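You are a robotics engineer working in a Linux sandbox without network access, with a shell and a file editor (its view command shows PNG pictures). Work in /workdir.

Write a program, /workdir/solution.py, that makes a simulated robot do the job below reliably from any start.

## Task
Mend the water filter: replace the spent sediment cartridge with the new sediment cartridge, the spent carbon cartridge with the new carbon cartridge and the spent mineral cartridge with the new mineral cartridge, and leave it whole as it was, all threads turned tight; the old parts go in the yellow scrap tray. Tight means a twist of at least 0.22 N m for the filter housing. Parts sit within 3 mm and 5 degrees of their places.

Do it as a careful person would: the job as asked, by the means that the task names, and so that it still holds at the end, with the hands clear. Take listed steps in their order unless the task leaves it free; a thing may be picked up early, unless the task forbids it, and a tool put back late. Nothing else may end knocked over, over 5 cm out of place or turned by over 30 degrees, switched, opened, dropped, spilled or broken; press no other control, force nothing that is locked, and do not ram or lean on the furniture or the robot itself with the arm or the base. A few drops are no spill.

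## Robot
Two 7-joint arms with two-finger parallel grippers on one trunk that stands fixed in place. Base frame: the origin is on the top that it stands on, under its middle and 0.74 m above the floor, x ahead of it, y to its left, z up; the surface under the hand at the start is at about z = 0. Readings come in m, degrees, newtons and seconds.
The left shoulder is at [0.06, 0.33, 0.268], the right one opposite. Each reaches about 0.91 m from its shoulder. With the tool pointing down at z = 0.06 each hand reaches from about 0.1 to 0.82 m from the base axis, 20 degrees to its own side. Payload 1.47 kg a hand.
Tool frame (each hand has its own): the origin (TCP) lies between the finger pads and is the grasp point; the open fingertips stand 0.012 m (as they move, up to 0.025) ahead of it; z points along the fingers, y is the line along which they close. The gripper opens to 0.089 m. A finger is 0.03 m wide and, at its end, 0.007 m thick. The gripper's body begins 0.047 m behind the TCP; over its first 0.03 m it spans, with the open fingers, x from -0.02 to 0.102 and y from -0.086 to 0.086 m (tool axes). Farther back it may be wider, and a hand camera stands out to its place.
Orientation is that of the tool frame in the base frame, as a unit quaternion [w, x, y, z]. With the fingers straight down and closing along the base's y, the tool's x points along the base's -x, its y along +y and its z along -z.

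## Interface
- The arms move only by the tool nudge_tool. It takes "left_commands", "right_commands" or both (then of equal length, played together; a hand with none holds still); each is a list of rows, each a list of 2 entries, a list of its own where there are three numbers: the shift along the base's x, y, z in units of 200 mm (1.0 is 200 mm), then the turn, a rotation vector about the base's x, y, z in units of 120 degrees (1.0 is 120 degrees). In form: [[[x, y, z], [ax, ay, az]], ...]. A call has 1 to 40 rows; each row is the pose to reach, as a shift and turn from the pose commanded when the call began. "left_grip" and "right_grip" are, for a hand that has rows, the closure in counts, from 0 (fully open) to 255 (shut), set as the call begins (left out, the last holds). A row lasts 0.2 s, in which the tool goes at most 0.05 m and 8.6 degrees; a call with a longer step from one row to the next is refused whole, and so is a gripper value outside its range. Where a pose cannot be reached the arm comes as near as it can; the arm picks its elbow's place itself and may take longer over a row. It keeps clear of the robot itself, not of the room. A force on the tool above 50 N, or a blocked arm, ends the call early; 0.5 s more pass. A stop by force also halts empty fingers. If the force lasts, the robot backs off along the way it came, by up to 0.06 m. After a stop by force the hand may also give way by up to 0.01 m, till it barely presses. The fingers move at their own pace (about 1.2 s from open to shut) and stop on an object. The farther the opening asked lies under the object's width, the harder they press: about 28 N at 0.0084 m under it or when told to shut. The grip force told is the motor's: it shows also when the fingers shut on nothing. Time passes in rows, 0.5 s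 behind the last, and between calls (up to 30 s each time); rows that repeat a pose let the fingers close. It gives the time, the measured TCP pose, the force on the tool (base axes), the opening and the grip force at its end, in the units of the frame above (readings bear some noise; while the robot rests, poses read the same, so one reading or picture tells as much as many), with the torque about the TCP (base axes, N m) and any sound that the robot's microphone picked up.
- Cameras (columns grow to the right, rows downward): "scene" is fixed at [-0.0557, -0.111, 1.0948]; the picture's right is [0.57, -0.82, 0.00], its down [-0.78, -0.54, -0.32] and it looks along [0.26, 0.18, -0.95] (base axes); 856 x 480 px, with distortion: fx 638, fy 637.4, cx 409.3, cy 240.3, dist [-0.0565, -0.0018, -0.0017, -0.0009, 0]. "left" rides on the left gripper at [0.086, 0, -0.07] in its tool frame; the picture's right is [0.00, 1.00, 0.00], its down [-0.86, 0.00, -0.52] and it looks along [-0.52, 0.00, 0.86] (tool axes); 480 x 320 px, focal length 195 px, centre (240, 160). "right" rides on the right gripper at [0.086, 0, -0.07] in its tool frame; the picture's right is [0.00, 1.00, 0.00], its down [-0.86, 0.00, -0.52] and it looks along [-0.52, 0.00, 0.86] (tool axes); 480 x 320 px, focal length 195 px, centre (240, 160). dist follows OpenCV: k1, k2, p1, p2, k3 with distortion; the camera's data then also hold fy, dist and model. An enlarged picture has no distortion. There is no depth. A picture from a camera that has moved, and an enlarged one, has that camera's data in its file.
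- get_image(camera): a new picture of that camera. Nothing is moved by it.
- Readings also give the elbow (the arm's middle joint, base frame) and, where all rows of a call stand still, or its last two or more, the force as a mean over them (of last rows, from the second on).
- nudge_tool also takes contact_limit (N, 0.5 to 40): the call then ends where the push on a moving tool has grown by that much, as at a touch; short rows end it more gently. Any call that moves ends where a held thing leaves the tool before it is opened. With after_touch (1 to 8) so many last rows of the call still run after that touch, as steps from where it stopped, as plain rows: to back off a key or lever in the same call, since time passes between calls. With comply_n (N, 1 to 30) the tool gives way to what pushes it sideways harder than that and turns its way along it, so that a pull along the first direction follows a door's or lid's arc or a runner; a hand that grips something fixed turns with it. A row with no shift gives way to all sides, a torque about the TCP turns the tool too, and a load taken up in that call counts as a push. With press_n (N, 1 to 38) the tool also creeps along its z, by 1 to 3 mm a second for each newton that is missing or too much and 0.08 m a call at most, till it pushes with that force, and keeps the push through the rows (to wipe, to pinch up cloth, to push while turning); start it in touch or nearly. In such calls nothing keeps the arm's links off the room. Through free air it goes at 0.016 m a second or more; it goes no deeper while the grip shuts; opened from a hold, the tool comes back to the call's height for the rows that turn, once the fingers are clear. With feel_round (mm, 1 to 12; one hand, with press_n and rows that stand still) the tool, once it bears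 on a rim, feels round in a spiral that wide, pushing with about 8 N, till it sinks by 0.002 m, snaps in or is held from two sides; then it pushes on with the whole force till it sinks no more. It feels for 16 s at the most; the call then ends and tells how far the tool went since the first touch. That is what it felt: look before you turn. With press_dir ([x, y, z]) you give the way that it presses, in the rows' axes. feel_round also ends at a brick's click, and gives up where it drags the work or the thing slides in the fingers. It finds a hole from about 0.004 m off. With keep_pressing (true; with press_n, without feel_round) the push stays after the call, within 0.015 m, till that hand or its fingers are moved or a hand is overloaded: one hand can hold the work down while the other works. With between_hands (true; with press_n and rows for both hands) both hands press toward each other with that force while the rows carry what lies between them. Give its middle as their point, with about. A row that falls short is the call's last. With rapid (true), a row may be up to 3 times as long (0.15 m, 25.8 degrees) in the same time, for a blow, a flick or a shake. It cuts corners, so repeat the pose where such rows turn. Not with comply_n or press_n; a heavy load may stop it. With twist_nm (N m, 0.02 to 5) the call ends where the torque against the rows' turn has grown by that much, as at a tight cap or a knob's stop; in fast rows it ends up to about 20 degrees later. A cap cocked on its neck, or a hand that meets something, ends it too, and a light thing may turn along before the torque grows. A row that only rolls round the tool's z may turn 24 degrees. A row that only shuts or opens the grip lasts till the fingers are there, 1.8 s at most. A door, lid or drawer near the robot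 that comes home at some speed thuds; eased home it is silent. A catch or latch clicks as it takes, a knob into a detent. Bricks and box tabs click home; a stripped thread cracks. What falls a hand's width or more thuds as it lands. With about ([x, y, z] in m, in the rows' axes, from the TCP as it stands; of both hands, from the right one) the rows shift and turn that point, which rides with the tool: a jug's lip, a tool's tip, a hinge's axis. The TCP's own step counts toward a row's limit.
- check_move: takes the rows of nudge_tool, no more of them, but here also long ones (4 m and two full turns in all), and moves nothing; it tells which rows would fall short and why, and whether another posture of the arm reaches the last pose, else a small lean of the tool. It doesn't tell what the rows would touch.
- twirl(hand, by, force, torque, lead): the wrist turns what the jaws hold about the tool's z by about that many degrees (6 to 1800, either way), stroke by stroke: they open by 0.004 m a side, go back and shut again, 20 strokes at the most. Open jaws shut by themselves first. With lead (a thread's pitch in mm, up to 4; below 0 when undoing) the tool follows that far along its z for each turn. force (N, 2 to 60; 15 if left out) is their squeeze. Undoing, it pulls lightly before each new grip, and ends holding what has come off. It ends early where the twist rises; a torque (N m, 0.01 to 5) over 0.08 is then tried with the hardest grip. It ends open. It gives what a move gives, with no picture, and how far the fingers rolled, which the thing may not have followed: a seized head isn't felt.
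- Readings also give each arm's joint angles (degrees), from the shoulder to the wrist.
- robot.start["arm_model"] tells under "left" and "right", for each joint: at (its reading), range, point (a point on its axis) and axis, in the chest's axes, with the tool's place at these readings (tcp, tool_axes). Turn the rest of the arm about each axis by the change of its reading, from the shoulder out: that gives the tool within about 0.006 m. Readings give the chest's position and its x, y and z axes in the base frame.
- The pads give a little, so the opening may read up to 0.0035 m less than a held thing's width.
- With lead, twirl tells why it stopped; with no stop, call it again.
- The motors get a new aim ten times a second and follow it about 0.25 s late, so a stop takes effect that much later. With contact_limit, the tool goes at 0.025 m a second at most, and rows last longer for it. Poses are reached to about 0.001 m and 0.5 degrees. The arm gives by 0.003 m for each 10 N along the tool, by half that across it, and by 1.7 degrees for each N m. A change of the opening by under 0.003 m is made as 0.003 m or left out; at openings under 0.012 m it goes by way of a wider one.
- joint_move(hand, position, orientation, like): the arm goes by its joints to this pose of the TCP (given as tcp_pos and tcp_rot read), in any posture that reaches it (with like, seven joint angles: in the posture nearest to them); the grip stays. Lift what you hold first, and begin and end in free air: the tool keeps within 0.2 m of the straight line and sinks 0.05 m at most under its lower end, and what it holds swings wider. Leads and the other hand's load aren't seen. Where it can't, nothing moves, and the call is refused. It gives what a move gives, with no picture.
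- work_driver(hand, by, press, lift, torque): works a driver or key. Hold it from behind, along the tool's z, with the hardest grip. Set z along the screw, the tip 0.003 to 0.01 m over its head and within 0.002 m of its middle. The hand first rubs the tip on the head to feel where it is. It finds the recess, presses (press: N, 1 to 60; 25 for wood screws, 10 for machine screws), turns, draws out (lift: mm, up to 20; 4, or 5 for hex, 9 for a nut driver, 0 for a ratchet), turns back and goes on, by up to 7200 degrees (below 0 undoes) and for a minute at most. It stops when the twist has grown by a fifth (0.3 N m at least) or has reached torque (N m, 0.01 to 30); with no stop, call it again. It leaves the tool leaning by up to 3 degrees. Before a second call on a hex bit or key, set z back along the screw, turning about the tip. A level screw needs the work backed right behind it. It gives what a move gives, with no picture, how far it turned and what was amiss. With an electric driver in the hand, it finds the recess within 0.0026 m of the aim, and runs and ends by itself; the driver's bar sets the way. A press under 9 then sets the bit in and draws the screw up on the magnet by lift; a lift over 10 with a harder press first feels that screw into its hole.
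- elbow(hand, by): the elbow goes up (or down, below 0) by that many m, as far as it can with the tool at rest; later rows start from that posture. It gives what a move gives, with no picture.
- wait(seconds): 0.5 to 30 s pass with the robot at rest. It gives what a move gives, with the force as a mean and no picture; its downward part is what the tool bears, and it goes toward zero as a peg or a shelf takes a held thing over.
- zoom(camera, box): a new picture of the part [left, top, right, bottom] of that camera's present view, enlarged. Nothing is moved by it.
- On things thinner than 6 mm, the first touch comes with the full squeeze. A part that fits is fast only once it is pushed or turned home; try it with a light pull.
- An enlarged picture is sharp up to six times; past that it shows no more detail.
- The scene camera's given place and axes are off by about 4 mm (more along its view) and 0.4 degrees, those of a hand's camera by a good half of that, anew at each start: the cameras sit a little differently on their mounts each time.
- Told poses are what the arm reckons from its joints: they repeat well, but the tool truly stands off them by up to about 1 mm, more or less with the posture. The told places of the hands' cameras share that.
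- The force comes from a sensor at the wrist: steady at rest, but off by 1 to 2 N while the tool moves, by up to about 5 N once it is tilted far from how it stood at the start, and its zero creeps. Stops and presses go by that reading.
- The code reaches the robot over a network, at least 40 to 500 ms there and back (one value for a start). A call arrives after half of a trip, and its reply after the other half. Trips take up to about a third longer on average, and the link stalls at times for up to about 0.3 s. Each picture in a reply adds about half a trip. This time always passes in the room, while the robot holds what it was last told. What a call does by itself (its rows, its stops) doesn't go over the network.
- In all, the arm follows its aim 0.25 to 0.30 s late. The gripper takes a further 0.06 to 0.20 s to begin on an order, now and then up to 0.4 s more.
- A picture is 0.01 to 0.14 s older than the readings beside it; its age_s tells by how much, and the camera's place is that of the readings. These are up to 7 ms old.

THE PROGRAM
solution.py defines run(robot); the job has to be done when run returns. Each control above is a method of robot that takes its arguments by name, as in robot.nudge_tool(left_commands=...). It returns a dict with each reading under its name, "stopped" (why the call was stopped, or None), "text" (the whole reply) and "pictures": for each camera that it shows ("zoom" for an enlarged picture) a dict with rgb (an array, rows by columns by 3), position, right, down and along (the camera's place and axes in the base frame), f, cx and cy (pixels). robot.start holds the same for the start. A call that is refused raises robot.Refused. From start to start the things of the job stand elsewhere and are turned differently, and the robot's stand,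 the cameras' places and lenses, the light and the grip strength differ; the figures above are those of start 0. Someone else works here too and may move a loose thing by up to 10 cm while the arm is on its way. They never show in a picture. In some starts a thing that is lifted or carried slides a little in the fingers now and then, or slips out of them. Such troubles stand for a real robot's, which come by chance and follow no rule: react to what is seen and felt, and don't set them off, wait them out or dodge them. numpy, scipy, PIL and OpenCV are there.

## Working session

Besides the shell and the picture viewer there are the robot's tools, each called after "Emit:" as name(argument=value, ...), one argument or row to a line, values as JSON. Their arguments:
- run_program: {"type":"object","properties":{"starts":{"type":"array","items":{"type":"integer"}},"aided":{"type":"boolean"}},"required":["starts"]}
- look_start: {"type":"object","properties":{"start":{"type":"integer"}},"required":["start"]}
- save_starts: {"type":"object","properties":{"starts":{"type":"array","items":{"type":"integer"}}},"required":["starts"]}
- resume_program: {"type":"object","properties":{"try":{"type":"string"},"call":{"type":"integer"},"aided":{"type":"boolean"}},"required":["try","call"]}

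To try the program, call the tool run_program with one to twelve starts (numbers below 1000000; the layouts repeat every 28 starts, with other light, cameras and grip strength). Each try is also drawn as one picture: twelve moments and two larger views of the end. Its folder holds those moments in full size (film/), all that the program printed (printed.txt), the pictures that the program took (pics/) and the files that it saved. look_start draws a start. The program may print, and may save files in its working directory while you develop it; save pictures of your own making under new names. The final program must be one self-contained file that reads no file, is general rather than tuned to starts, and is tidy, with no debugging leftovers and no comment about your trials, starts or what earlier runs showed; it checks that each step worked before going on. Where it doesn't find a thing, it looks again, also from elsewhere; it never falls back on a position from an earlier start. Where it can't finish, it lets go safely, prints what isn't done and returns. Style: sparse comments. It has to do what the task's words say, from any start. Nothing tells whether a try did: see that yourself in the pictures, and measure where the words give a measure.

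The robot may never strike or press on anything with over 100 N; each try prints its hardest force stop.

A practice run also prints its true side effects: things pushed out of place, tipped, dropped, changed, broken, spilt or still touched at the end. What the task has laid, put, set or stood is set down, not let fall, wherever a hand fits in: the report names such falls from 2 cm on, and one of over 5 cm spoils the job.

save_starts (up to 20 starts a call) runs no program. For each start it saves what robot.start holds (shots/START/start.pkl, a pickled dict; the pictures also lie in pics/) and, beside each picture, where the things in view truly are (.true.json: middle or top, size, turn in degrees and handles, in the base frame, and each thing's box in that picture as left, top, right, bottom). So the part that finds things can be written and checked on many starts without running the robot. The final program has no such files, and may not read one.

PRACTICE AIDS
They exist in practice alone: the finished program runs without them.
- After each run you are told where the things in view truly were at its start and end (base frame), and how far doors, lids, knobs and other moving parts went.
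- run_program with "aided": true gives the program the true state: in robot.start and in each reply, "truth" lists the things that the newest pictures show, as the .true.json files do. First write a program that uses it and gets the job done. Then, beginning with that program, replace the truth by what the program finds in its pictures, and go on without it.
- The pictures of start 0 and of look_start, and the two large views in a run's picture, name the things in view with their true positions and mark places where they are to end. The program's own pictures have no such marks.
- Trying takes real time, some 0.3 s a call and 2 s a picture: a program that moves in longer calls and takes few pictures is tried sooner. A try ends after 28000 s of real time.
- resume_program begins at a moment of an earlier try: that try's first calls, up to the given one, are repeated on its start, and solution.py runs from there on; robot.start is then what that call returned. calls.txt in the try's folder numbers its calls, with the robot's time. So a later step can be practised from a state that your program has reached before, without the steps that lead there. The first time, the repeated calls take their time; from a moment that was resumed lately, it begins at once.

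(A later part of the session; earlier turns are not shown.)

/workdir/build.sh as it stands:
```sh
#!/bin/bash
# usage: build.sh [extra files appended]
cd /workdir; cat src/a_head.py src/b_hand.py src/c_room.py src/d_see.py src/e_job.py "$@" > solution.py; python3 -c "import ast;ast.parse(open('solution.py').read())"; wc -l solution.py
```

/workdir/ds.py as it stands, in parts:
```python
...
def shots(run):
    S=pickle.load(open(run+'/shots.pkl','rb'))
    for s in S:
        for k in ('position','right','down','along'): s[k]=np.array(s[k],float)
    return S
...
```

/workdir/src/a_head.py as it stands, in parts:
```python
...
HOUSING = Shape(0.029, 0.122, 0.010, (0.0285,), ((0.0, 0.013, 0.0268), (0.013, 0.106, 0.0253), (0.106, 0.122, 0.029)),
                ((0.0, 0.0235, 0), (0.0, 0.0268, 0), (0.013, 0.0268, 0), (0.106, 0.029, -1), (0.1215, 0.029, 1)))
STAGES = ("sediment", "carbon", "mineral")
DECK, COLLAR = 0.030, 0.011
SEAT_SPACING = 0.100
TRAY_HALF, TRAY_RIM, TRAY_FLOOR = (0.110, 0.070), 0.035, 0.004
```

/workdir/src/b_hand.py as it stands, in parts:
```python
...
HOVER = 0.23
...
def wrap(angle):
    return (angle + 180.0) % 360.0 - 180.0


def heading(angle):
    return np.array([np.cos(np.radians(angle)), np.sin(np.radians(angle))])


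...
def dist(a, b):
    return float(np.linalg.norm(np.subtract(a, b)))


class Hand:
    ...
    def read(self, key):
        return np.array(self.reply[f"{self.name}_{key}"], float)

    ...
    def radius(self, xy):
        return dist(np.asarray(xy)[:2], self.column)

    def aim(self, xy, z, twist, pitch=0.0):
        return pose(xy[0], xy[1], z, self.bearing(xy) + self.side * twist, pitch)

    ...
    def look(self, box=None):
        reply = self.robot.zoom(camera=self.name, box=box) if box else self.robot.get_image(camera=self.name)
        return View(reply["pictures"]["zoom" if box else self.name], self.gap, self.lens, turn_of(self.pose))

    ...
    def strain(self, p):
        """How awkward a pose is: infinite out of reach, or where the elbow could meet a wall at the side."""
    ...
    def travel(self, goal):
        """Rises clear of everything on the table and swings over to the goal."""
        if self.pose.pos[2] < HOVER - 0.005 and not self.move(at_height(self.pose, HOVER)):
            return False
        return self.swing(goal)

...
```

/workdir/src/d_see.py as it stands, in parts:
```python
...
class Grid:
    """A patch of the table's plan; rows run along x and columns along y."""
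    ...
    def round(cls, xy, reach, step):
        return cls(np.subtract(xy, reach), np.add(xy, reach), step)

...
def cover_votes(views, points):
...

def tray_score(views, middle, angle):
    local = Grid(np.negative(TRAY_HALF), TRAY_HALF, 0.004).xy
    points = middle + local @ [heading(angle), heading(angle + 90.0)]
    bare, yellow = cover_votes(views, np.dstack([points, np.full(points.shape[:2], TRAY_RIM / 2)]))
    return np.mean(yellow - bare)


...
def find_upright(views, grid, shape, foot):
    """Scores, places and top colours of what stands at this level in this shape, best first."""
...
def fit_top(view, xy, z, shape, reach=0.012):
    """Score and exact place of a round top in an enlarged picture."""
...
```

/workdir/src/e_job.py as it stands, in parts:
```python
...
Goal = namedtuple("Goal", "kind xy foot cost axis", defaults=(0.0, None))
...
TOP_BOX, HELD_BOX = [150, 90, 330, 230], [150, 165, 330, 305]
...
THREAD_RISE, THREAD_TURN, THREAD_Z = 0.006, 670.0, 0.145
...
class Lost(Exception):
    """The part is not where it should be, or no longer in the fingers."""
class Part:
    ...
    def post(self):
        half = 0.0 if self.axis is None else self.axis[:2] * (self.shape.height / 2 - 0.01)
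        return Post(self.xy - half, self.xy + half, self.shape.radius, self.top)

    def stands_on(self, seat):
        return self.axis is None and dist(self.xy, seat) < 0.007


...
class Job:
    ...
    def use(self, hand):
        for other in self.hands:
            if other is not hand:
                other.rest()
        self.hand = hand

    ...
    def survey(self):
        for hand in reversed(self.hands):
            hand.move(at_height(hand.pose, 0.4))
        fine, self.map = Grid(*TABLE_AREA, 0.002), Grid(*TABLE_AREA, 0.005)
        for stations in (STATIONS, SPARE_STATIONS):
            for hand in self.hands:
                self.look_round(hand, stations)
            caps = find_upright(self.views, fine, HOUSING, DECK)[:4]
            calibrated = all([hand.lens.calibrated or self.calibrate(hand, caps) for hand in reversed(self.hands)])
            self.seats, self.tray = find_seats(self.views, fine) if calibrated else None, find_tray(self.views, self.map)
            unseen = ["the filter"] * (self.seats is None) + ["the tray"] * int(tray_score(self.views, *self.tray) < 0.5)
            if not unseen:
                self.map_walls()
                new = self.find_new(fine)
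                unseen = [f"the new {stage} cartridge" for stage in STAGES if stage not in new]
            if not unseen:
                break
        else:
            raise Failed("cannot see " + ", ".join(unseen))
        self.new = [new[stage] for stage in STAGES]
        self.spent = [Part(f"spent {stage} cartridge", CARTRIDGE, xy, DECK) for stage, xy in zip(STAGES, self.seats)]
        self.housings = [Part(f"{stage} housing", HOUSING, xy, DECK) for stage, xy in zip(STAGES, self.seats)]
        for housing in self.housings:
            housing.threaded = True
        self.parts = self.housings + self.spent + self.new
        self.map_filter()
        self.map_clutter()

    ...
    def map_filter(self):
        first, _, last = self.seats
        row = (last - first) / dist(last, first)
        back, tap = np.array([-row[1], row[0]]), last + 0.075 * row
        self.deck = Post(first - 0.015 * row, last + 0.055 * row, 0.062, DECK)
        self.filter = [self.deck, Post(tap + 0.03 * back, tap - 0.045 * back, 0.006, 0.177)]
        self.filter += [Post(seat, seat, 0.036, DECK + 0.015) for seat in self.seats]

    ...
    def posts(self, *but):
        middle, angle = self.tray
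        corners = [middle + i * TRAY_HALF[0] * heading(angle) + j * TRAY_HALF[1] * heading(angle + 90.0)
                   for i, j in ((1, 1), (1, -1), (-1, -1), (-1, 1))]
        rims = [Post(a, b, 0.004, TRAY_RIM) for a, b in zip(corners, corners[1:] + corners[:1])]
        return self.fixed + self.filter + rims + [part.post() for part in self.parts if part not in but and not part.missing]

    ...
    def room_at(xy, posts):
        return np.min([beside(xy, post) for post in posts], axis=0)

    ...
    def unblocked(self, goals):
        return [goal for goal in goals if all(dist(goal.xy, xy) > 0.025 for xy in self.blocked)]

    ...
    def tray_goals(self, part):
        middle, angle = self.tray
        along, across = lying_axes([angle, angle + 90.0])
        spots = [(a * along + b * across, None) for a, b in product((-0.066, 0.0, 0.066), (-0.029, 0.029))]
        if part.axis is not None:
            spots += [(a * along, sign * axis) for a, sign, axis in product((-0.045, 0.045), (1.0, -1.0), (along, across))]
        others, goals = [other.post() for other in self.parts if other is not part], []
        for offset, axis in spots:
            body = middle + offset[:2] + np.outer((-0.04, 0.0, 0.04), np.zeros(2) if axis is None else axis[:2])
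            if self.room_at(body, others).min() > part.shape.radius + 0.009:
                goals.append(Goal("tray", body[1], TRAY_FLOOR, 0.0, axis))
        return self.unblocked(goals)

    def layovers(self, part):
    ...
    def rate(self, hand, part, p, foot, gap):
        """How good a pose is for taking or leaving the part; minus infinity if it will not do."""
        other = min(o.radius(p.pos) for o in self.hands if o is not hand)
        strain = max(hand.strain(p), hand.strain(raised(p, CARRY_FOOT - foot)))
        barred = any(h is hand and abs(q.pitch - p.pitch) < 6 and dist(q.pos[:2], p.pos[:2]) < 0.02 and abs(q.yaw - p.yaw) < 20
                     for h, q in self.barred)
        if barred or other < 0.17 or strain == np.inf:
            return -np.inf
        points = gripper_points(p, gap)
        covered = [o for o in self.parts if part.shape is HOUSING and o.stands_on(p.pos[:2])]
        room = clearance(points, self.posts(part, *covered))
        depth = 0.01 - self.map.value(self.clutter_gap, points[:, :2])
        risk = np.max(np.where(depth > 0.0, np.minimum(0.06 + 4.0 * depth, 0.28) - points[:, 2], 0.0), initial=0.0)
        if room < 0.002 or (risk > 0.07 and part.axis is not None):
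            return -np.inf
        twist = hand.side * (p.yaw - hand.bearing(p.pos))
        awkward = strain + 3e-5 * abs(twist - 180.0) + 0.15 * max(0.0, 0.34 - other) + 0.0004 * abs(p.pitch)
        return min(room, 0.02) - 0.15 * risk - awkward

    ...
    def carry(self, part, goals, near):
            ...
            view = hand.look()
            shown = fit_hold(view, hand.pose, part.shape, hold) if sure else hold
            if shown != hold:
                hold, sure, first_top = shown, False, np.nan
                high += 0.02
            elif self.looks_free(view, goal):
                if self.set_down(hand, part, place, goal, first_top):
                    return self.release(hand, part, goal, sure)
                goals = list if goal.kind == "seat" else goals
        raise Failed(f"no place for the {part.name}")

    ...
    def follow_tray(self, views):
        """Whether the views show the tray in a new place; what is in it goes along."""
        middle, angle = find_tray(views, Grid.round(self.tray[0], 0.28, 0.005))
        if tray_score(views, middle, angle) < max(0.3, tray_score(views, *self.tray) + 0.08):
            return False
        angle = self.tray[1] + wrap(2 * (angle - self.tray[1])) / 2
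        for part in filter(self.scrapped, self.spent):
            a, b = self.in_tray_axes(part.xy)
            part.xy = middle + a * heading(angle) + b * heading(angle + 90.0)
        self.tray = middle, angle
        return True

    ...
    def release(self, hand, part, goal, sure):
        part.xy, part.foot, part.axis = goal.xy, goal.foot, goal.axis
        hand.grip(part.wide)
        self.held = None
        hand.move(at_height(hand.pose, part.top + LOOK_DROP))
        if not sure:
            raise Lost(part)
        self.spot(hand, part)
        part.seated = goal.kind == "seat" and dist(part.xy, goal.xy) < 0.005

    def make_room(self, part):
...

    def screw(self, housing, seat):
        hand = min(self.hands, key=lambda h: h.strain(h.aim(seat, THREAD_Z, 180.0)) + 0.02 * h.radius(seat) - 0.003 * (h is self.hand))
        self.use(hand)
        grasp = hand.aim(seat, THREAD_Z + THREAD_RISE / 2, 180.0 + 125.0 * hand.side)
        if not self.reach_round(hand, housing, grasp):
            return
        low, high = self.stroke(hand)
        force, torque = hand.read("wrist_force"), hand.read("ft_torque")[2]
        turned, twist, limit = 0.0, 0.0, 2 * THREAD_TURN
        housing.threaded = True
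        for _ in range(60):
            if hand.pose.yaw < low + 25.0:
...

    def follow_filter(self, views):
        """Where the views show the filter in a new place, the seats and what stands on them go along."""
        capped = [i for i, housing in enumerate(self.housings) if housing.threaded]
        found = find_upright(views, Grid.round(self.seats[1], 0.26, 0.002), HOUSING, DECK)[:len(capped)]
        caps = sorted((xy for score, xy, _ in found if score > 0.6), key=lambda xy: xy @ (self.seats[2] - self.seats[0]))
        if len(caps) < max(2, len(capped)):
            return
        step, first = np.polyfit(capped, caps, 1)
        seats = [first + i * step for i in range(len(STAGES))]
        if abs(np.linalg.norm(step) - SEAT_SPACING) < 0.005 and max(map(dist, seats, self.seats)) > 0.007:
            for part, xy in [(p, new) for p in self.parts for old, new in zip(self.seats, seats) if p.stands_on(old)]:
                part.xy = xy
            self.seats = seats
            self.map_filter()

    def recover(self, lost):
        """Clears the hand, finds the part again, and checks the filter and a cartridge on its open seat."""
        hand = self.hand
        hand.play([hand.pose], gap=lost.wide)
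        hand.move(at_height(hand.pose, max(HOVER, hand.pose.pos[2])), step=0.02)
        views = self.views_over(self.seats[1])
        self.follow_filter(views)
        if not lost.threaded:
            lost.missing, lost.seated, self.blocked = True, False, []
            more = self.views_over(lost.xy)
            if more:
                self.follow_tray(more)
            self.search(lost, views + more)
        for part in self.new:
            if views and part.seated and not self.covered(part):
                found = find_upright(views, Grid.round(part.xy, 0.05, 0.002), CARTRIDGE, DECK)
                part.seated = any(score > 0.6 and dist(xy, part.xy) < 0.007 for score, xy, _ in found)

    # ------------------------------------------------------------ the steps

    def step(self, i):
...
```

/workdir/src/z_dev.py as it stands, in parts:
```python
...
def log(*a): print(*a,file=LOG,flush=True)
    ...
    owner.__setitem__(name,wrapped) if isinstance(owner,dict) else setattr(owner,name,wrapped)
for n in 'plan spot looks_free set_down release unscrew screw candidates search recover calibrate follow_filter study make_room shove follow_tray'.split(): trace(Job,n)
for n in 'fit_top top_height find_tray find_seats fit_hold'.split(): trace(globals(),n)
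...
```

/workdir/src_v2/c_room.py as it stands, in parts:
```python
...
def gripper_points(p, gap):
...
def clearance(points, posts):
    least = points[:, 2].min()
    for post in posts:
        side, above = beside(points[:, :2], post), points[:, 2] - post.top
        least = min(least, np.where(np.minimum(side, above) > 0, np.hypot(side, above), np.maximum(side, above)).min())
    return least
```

```bash
cd /workdir && grep -n "def mk2" -A6 t*.py | head -12; cat > t47.py <<'E'
from t38 import *
import re
def votes(views,middle,angle):
    local = Grid(np.negative(TRAY_HALF), TRAY_HALF, 0.004).xy
    points = middle + local @ [heading(angle), heading(angle + 90.0)]
    bare, yellow = cover_votes(views, np.dstack([points, np.full(points.shape[:2], TRAY_RIM / 2)]))
    return bare.mean(), yellow.mean()
rows=[]
for r in sorted(glob.glob('runs/02[2-4]_*')):
    L=open(r+'/log.txt').read().split('\n')
    S=shots(r); cur=None; k=0
    for i,l in enumerate(L):
        if l.startswith('  shot'): k=int(l.split()[1])
        m=re.match(r'FIND_TRAY.*\(\[(.*?)\],(\S+?)\)',l)
        if m:
            e=(np.array(m[1].split(),float),float(m[2])); cur=cur or e
            if 'FOLLOW' in L[i+1]:
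                T=[t for s in S[:k+1] for t in s['truth'] if t['name']=='yellow scrap tray' and 'centre' in t][-1]
                f=lambda e:(1000*dist(e[0],T['centre'][:2]),abs(wrap(2*(e[1]-T['yaw']-90))/2))
                V=[mk2(s) for s in (S[k-2:k+1] if 'views_over' in S[k]['tag'] else S[k:k+1])]
                rows.append((r[5:8]+r[-3:],k,len(V),f(cur),f(e),votes(V,*cur),votes(V,*e),'True' in L[i+1]))
                if 'True' in L[i+1]: cur=e
pickle.dump(rows,open('data/tray_rows.pkl','wb'))
ok=[x for x in rows if x[3][0]<7 and x[3][1]<6]
print(len(rows),len(ok),'bare at right place pct',np.percentile([x[5][0] for x in ok],[50,90,99,100]).round(3))
for x in rows:
    if x[7] or x[5][0]>0.05: print(x[0],x[1],x[2],*[np.round(v,2 if j>1 else 0) for j,v in enumerate(x[3:7])],x[7])
E
python3 t47.py
```

```text
t9.py:3:def mk2(s):
t9.py-4-    l=Lens(); l.offset=s['offset']; l.table=s['table']; return View(s,s['gap'],l,turn_of(Pose(*s['pose'])))
t9.py-5-if __name__=='__main__':
t9.py-6-  ims=[];lab=[]
t9.py-7-  for run in ('runs/017_start13','runs/017_start18'):
t9.py-8-    for i,s in enumerate(shots(run)):
t9.py-9-        if s['tag'].endswith('reach_round/spot') or 'calib' in s['tag']:
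407 312 bare at right place pct [0.012 0.032 0.104 0.943]
022123 96 3 [15.  5.] [3. 0.] [0.06 0.65] [0.   0.75] True
022123 190 1 [3. 0.] [6. 2.] [0.11 0.4 ] [0.11 0.39] False
022129 41 3 [23.  7.] [1. 0.] [0.08 0.88] [0.   0.98] True
022129 51 3 [24.  0.] [6. 0.] [0.06 0.88] [0.   0.98] True
022129 61 3 [18.  4.] [4. 0.] [0.07 0.89] [0.   0.98] True
022129 74 3 [14.  2.] [6. 0.] [0.04 0.91] [0.   0.98] True
022129 84 3 [20.  2.] [6. 0.] [0.05 0.89] [0.   0.98] True
022129 98 3 [18.  1.] [6. 1.] [0.05 0.9 ] [0.   0.98] True
022129 116 3 [20.  1.] [5. 0.] [0.04 0.9 ] [0.   0.98] True
022130 39 3 [1. 0.] [48. 83.] [0.02 0.28] [0.03 0.39] True
022130 77 3 [48. 83.] [9. 7.] [0.03 0.29] [0.01 0.4 ] True
023100 41 3 [5. 0.] [44. 90.] [0.01 0.35] [0.01 0.47] True
023100 73 3 [44. 90.] [6. 3.] [0.15 0.67] [0.02 0.7 ] True
023100 126 3 [37.  0.] [6. 0.] [0.14 0.73] [0.  0.9] True
023121 33 1 [12.  3.] [8. 1.] [0.08 0.8 ] [0.  0.9] True
023128 44 1 [6. 0.] [4. 0.] [0.04 0.5 ] [0.   0.54] True
023128 53 3 [4. 0.] [43. 89.] [0.01 0.36] [0.01 0.48] True
023128 72 3 [43. 89.] [5. 4.] [0.11 0.7 ] [0.01 0.69] True
023128 203 1 [5. 4.] [4. 2.] [0.14 0.58] [0.13 0.6 ] False
023139 62 3 [10.  1.] [7. 0.] [0.05 0.73] [0.   0.82] True
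023139 175 1 [7. 0.] [2. 1.] [0.15 0.54] [0.15 0.54] False
024100 95 3 [5. 0.] [4. 0.] [0.07 0.58] [0.05 0.62] False
024133 219 1 [2. 0.] [8. 1.] [0.05 0.58] [0.05 0.58] False
024136 81 1 [8. 1.] [12.  2.] [0.01 0.58] [0.   0.67] True
024136 157 3 [12.  2.] [4. 1.] [0.05 0.58] [0.01 0.63] True
024136 170 1 [4. 1.] [16.  0.] [0.   0.25] [0.   0.38] True
024137 38 3 [9. 0.] [17.  3.] [0.   0.39] [0.01 0.48] True
024137 53 3 [17.  3.] [2. 1.] [0.06 0.61] [0.01 0.68] True
024137 151 3 [162.  90.] [4. 0.] [0.63 0.12] [0.   0.78] True
024137 162 3 [100.  90.] [1. 0.] [0.35 0.43] [0.01 0.79] True
024137 173 3 [222.  44.] [2. 0.] [0.86 0.01] [0.   0.79] True
024137 183 3 [2. 0.] [303.  44.] [0.94 0.  ] [0.02 0.  ] False
024140 205 3 [3. 0.] [47. 88.] [0.03 0.25] [0.02 0.39] True
024140 223 1 [47. 88.] [7. 1.] [0.31 0.27] [0.02 0.3 ] False
024140 258 3 [47. 88.] [3. 0.] [0.26 0.41] [0.02 0.62] True
024140 261 1 [3. 0.] [12.  0.] [0.01 0.39] [0.01 0.49] True
024142 31 3 [7. 1.] [2. 1.] [0.04 0.72] [0.01 0.77] True
024143 97 3 [7. 0.] [5. 0.] [0.03 0.74] [0.   0.81] True
024143 118 1 [5. 0.] [6. 0.] [0.05 0.59] [0.05 0.59] False
024145 38 3 [36.  4.] [4. 0.] [0.17 0.6 ] [0.   0.82] True
024145 131 3 [4. 0.] [12.  0.] [0.01 0.37] [0.   0.45] True
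024146 86 3 [5. 1.] [3. 0.] [0.07 0.55] [0.06 0.58] False
024146 135 3 [5. 1.] [5. 0.] [0.06 0.48] [0.05 0.5 ] False
024146 146 3 [5. 1.] [5. 0.] [0.05 0.53] [0.05 0.56] False
```

```bash
cd /workdir && cp -r src src_v3 && python3 - <<'E'
import re
def sub(path, old, new):
    s=open(path).read(); assert s.count(old)==1,(path,old[:50],s.count(old)); open(path,'w').write(s.replace(old,new))
D='src/d_see.py'; J='src/e_job.py'
sub(D,'''def tray_score(views, middle, angle):
    local = Grid(np.negative(TRAY_HALF), TRAY_HALF, 0.004).xy
    points = middle + local @ [heading(angle), heading(angle + 90.0)]
    bare, yellow = cover_votes(views, np.dstack([points, np.full(points.shape[:2], TRAY_RIM / 2)]))
    return np.mean(yellow - bare)
''','''def tray_cover(views, middle, angle):
    """The shares of a tray's place that show bare table and that show yellow."""
    local = Grid(np.negative(TRAY_HALF), TRAY_HALF, 0.004).xy
    points = middle + local @ [heading(angle), heading(angle + 90.0)]
    return cover_votes(views, np.dstack([points, np.full(points.shape[:2], TRAY_RIM / 2)])).mean(axis=(1, 2))
''')
sub(J,'''int(tray_score(self.views, *self.tray) < 0.5)''','''int(tray_cover(self.views, *self.tray)[1] < 0.5)''')
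sub(J,'''        if tray_score(views, middle, angle) < max(0.3, tray_score(views, *self.tray) + 0.08):
            return False
''','''        (bare, yellow), (old_bare, old_yellow) = tray_cover(views, middle, angle), tray_cover(views, *self.tray)
        if yellow < max(0.25, old_yellow + 0.02) or bare > old_bare - 0.03:
            return False
''')
sub(J,'''        spots = [(a * along + b * across, None) for a, b in product((-0.066, 0.0, 0.066), (-0.029, 0.029))]
        if part.axis is not None:
            spots += [(a * along, sign * axis) for a, sign, axis in product((-0.045, 0.045), (1.0, -1.0), (along, across))]
        others, goals = [other.post() for other in self.parts if other is not part], []
        for offset, axis in spots:
            body = middle + offset[:2] + np.outer((-0.04, 0.0, 0.04), np.zeros(2) if axis is None else axis[:2])
            if self.room_at(body, others).min() > part.shape.radius + 0.009:
                goals.append(Goal("tray", body[1], TRAY_FLOOR, 0.0, axis))
        return self.unblocked(goals)
''','''        spots = [(a, b, 0.0, None) for a, b in product((-0.066, 0.0, 0.066), (-0.029, 0.029))]
        if part.axis is not None:
            spots += [(a, 0.0, 0.0, sign * axis) for a, sign, axis in product((-0.045, 0.045), (1.0, -1.0), (along, across))]
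        spots += [(a, b, 0.03, None) for a, b in product(np.linspace(-0.078, 0.078, 9), np.linspace(-0.038, 0.038, 5))]
        others, goals = [other.post() for other in self.parts if other is not part], []
        for a, b, cost, axis in spots:
            body = middle + (a * along + b * across)[:2] + np.outer((-0.04, 0.0, 0.04), np.zeros(2) if axis is None else axis[:2])
            room = self.room_at(body, others).min() - part.shape.radius
            if room > (0.004 if cost else 0.009):
                goals.append(Goal("tray", body[1], TRAY_FLOOR, cost and cost - min(room, 0.015), axis))
        return sorted(self.unblocked(goals), key=lambda goal: goal.cost)[:14]
''')
sub(J,'''        room = clearance(points, self.posts(part, *covered))
''','''        shut = gripper_points(p, min(gap, 2 * part.shape.radius))[:8]
        room = clearance(np.vstack([points, shut]), self.posts(part, *covered))
''')
E
grep -n "tray_score" src/*.py t*.py | head; python3 - <<'E'
import sys; sys.path.insert(0,'/workdir')
E
head -12 t22.py; head -12 t9.py; head -20 exp_lib.py
```

```text
from t9 import *
import sys
def cases(pat='runs/019_start*'):
    for run in sorted(glob.glob(pat)):
        try: C=pickle.load(open(run+'/cases.pkl','rb'))
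        except Exception: continue
        S=shots(run)
        for k,c in enumerate(C): yield run,k,c,S
if __name__=='__main__':
  ims=[];lab=[]
  for run,k,c,S in cases(sys.argv[1]):
    t=c['truth']; n=c['parts'][c['part']]['name']
from t1 import *
import sys
def mk2(s):
    l=Lens(); l.offset=s['offset']; l.table=s['table']; return View(s,s['gap'],l,turn_of(Pose(*s['pose'])))
if __name__=='__main__':
  ims=[];lab=[]
  for run in ('runs/017_start13','runs/017_start18'):
    for i,s in enumerate(shots(run)):
        if s['tag'].endswith('reach_round/spot') or 'calib' in s['tag']:
            p=Pose(*s['pose']); c=[t for t in s['truth'] if 'centre' in t and ('cartridge' in t['name'] or 'housing' in t['name'])]
            t=min(c,key=lambda t:dist(t['centre'][:2],p.pos[:2])-0.05*t['centre'][2]); sh=HOUSING if 'hous' in t['name'] else CARTRIDGE
            v=mk2(s); xy=np.array(t['centre'][:2]); z=t['centre'][2]+sh.height/2
import numpy as np
from scipy.spatial.transform import Rotation as Rot
np.set_printoptions(precision=4,suppress=True)
def R_of(q): return Rot.from_quat([q[1],q[2],q[3],q[0]])
D=Rot.from_quat([0,1,0,0])
def down(yaw): return Rot.from_euler('z',yaw,degrees=True)*D
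class X:
    def __init__(s,robot): s.r=robot; s.st=robot.start
    def show(s,tag,h):
        r=s.st
        e=(R_of(r[h+'_tcp_rot'])*D.inv()).as_euler('xyz',degrees=True)
        print(f"{tag}: t={r['time_s']} p={r[h+'_tcp_pos']} e={np.round(e,1)} F={r[h+'_wrist_force']} T={r[h+'_ft_torque']} gap={r[h+'_finger_gap']} gf={r[h+'_grasp_force']} q={r[h+'_joint angles']} stop={r['stopped']}")
        known=('left_','right_','time_s','chest','left joints','right joints')
        for l in r['text'].split('\n'):
            if not l.startswith(known): print('     |',l)
    def go(s,h,p=None,R=None,grip=None,step=0.04,hold=0,rstep=8,**kw):
        p0=np.array(s.st[h+'_tcp_pos']); R0=R_of(s.st[h+'_tcp_rot'])
        d=np.zeros(3) if p is None else np.array(p)-p0; rv=np.zeros(3) if R is None else (R*R0.inv()).as_rotvec(degrees=True)
        n=int(max(1,np.ceil(np.linalg.norm(d)/step),np.ceil(np.linalg.norm(rv)/rstep)))
        rows=[[list(d*(i/n)/0.2),list(rv*(i/n)/120)] for i in range(1,n+1)]
```

```bash
cd /workdir && python3 - <<'E'
def sub(path, old, new):
    s=open(path).read(); assert s.count(old)==1,(path,old[:50],s.count(old)); open(path,'w').write(s.replace(old,new))
D='src/d_see.py'; J='src/e_job.py'
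sub(J,"spots += [(a, b, 0.03, None)","spots += [(a, b, 0.05, None)")
sub(J,'''                goals = list if goal.kind == "seat" else goals
''','''                sure = sure and goal.kind != "seat"
''')
sub(J,'''        part.seated = goal.kind == "seat" and dist(part.xy, goal.xy) < 0.005
''','''        if goal.kind == "seat" and dist(part.xy, goal.xy) > 0.005:
            raise Lost(part)
        part.seated = goal.kind == "seat"
''')
sub(J,'''    def screw(self, housing, seat):
        hand = min(self.hands, key=lambda h: h.strain(h.aim(seat, THREAD_Z, 180.0)) + 0.02 * h.radius(seat) - 0.003 * (h is self.hand))
        self.use(hand)
''','''    def hand_for(self, seat):
        self.use(min(self.hands, key=lambda h: h.strain(h.aim(seat, THREAD_Z, 180.0)) + 0.02 * h.radius(seat) - 0.003 * (h is self.hand)))
        return self.hand

    def screw(self, housing, seat):
        hand = self.hand_for(seat)
''')
s=open(J).read()
a=s.index('    def follow_filter(self, views):'); b=s.index('    def recover(self, lost):')
s=s[:a]+'''    def move_seats(self, caps, least):
        """Lines the seats up with the caps, given by stage, if that moves one by more than least; what stands on them goes along."""
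        if len(caps) < 2:
            return
        step, first = np.polyfit(list(caps), list(caps.values()), 1)
        seats = [first + i * step for i in range(len(STAGES))]
        if abs(np.linalg.norm(step) - SEAT_SPACING) < 0.005 and max(map(dist, seats, self.seats)) > least:
            for part, xy in [(p, new) for p in self.parts for old, new in zip(self.seats, seats) if p.stands_on(old)]:
                part.xy = xy
            self.seats = seats
            self.map_filter()

    def follow_filter(self, views):
        capped = [i for i, housing in enumerate(self.housings) if housing.threaded]
        found = find_upright(views, Grid.round(self.seats[1], 0.26, 0.002), HOUSING, DECK)[:len(capped)]
        caps = sorted((xy for score, xy, _ in found if score > 0.6), key=lambda xy: xy @ (self.seats[2] - self.seats[0]))
        if len(caps) == len(capped):
            self.move_seats(dict(zip(capped, caps)), 0.007)

    def measure_filter(self):
        caps = {}
        for i, housing in enumerate(self.housings):
            if housing.threaded and self.hand_for(housing.xy).travel(self.hand.aim(housing.xy, HOVER, 180.0)):
                score, xy = fit_top(self.hand.look(TOP_BOX), housing.xy, housing.top, HOUSING)
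                if score > 0.42:
                    caps[i] = xy
        self.move_seats(caps, 0.0025)

'''+s[b:]
open(J,'w').write(s)
sub(J,'''                part.seated = any(score > 0.6 and dist(xy, part.xy) < 0.007 for score, xy, _ in found)
''','''                part.seated = any(score > 0.6 and dist(xy, part.xy) < 0.007 for score, xy, _ in found)
        if lost.top < HOVER - 0.04:
            self.measure_filter()
''')
E
sed -i "s/follow_filter study/follow_filter move_seats study/" src/z_dev.py
# how far do seated parts lie from the seat in the logs?
python3 - <<'E'
import re,glob,numpy as np
d={'cart':[],'hous':[]}
for r in sorted(glob.glob('/workdir/runs/02[1-4]_*')):
    for l in open(r+'/log.txt'):
        m=re.match(r'RELEASE \(\w+,<(.*?) \[(.*?)\].*?\(seat,\[(.*?)\]',l)
        if m and 'raised' not in l:
            d['hous' if 'hous' in m[1] else 'cart'].append(1000*np.linalg.norm(np.array(m[2].split(),float)-np.array(m[3].split(),float)))
for k,v in d.items(): print(k,len(v),np.percentile(v,[50,90,99,100]).round(1))
E
```

```text
cart 91 [0.6 1.3 3.5 3.8]
hous 95 [ 0.4  8.5 11.1 11.3]
```

```bash
cd /workdir && python3 - <<'E'
import re,glob,numpy as np
for r in sorted(glob.glob('/workdir/runs/02[1-4]_*')):
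    o=[]
    for l in open(r+'/log.txt'):
        m=re.match(r'RELEASE \(\w+,<(.*?) \[(.*?)\].*?\(seat,\[(.*?)\]',l)
        if m and 'raised' not in l:
            e=1000*np.linalg.norm(np.array(m[2].split(),float)-np.array(m[3].split(),float))
            if e>1.8: o.append(f'{m[1][:14]} {e:.1f}')
    if o: print(r[-12:],o)
E
```

```text
021_start112 ['new mineral ca 2.3']
022_start122 ['new sediment c 3.3', 'sediment housi 4.2']
022_start123 ['new sediment c 2.5', 'sediment housi 3.2']
023_start139 ['mineral housin 8.1']
024_start133 ['new mineral ca 1.9']
024_start143 ['new mineral ca 3.5', 'mineral housin 11.0', 'mineral housin 9.2', 'mineral housin 9.3', 'mineral housin 10.1', 'mineral housin 8.7', 'mineral housin 9.9', 'mineral housin 9.0', 'mineral housin 11.3', 'mineral housin 9.7', 'mineral housin 9.0']
024_start144 ['new sediment c 3.8', 'sediment housi 4.8']
024_start145 ['new sediment c 2.0']
```

```bash
cd /workdir && ./build.sh src/z_dev.py
```

```text
1449 solution.py
```

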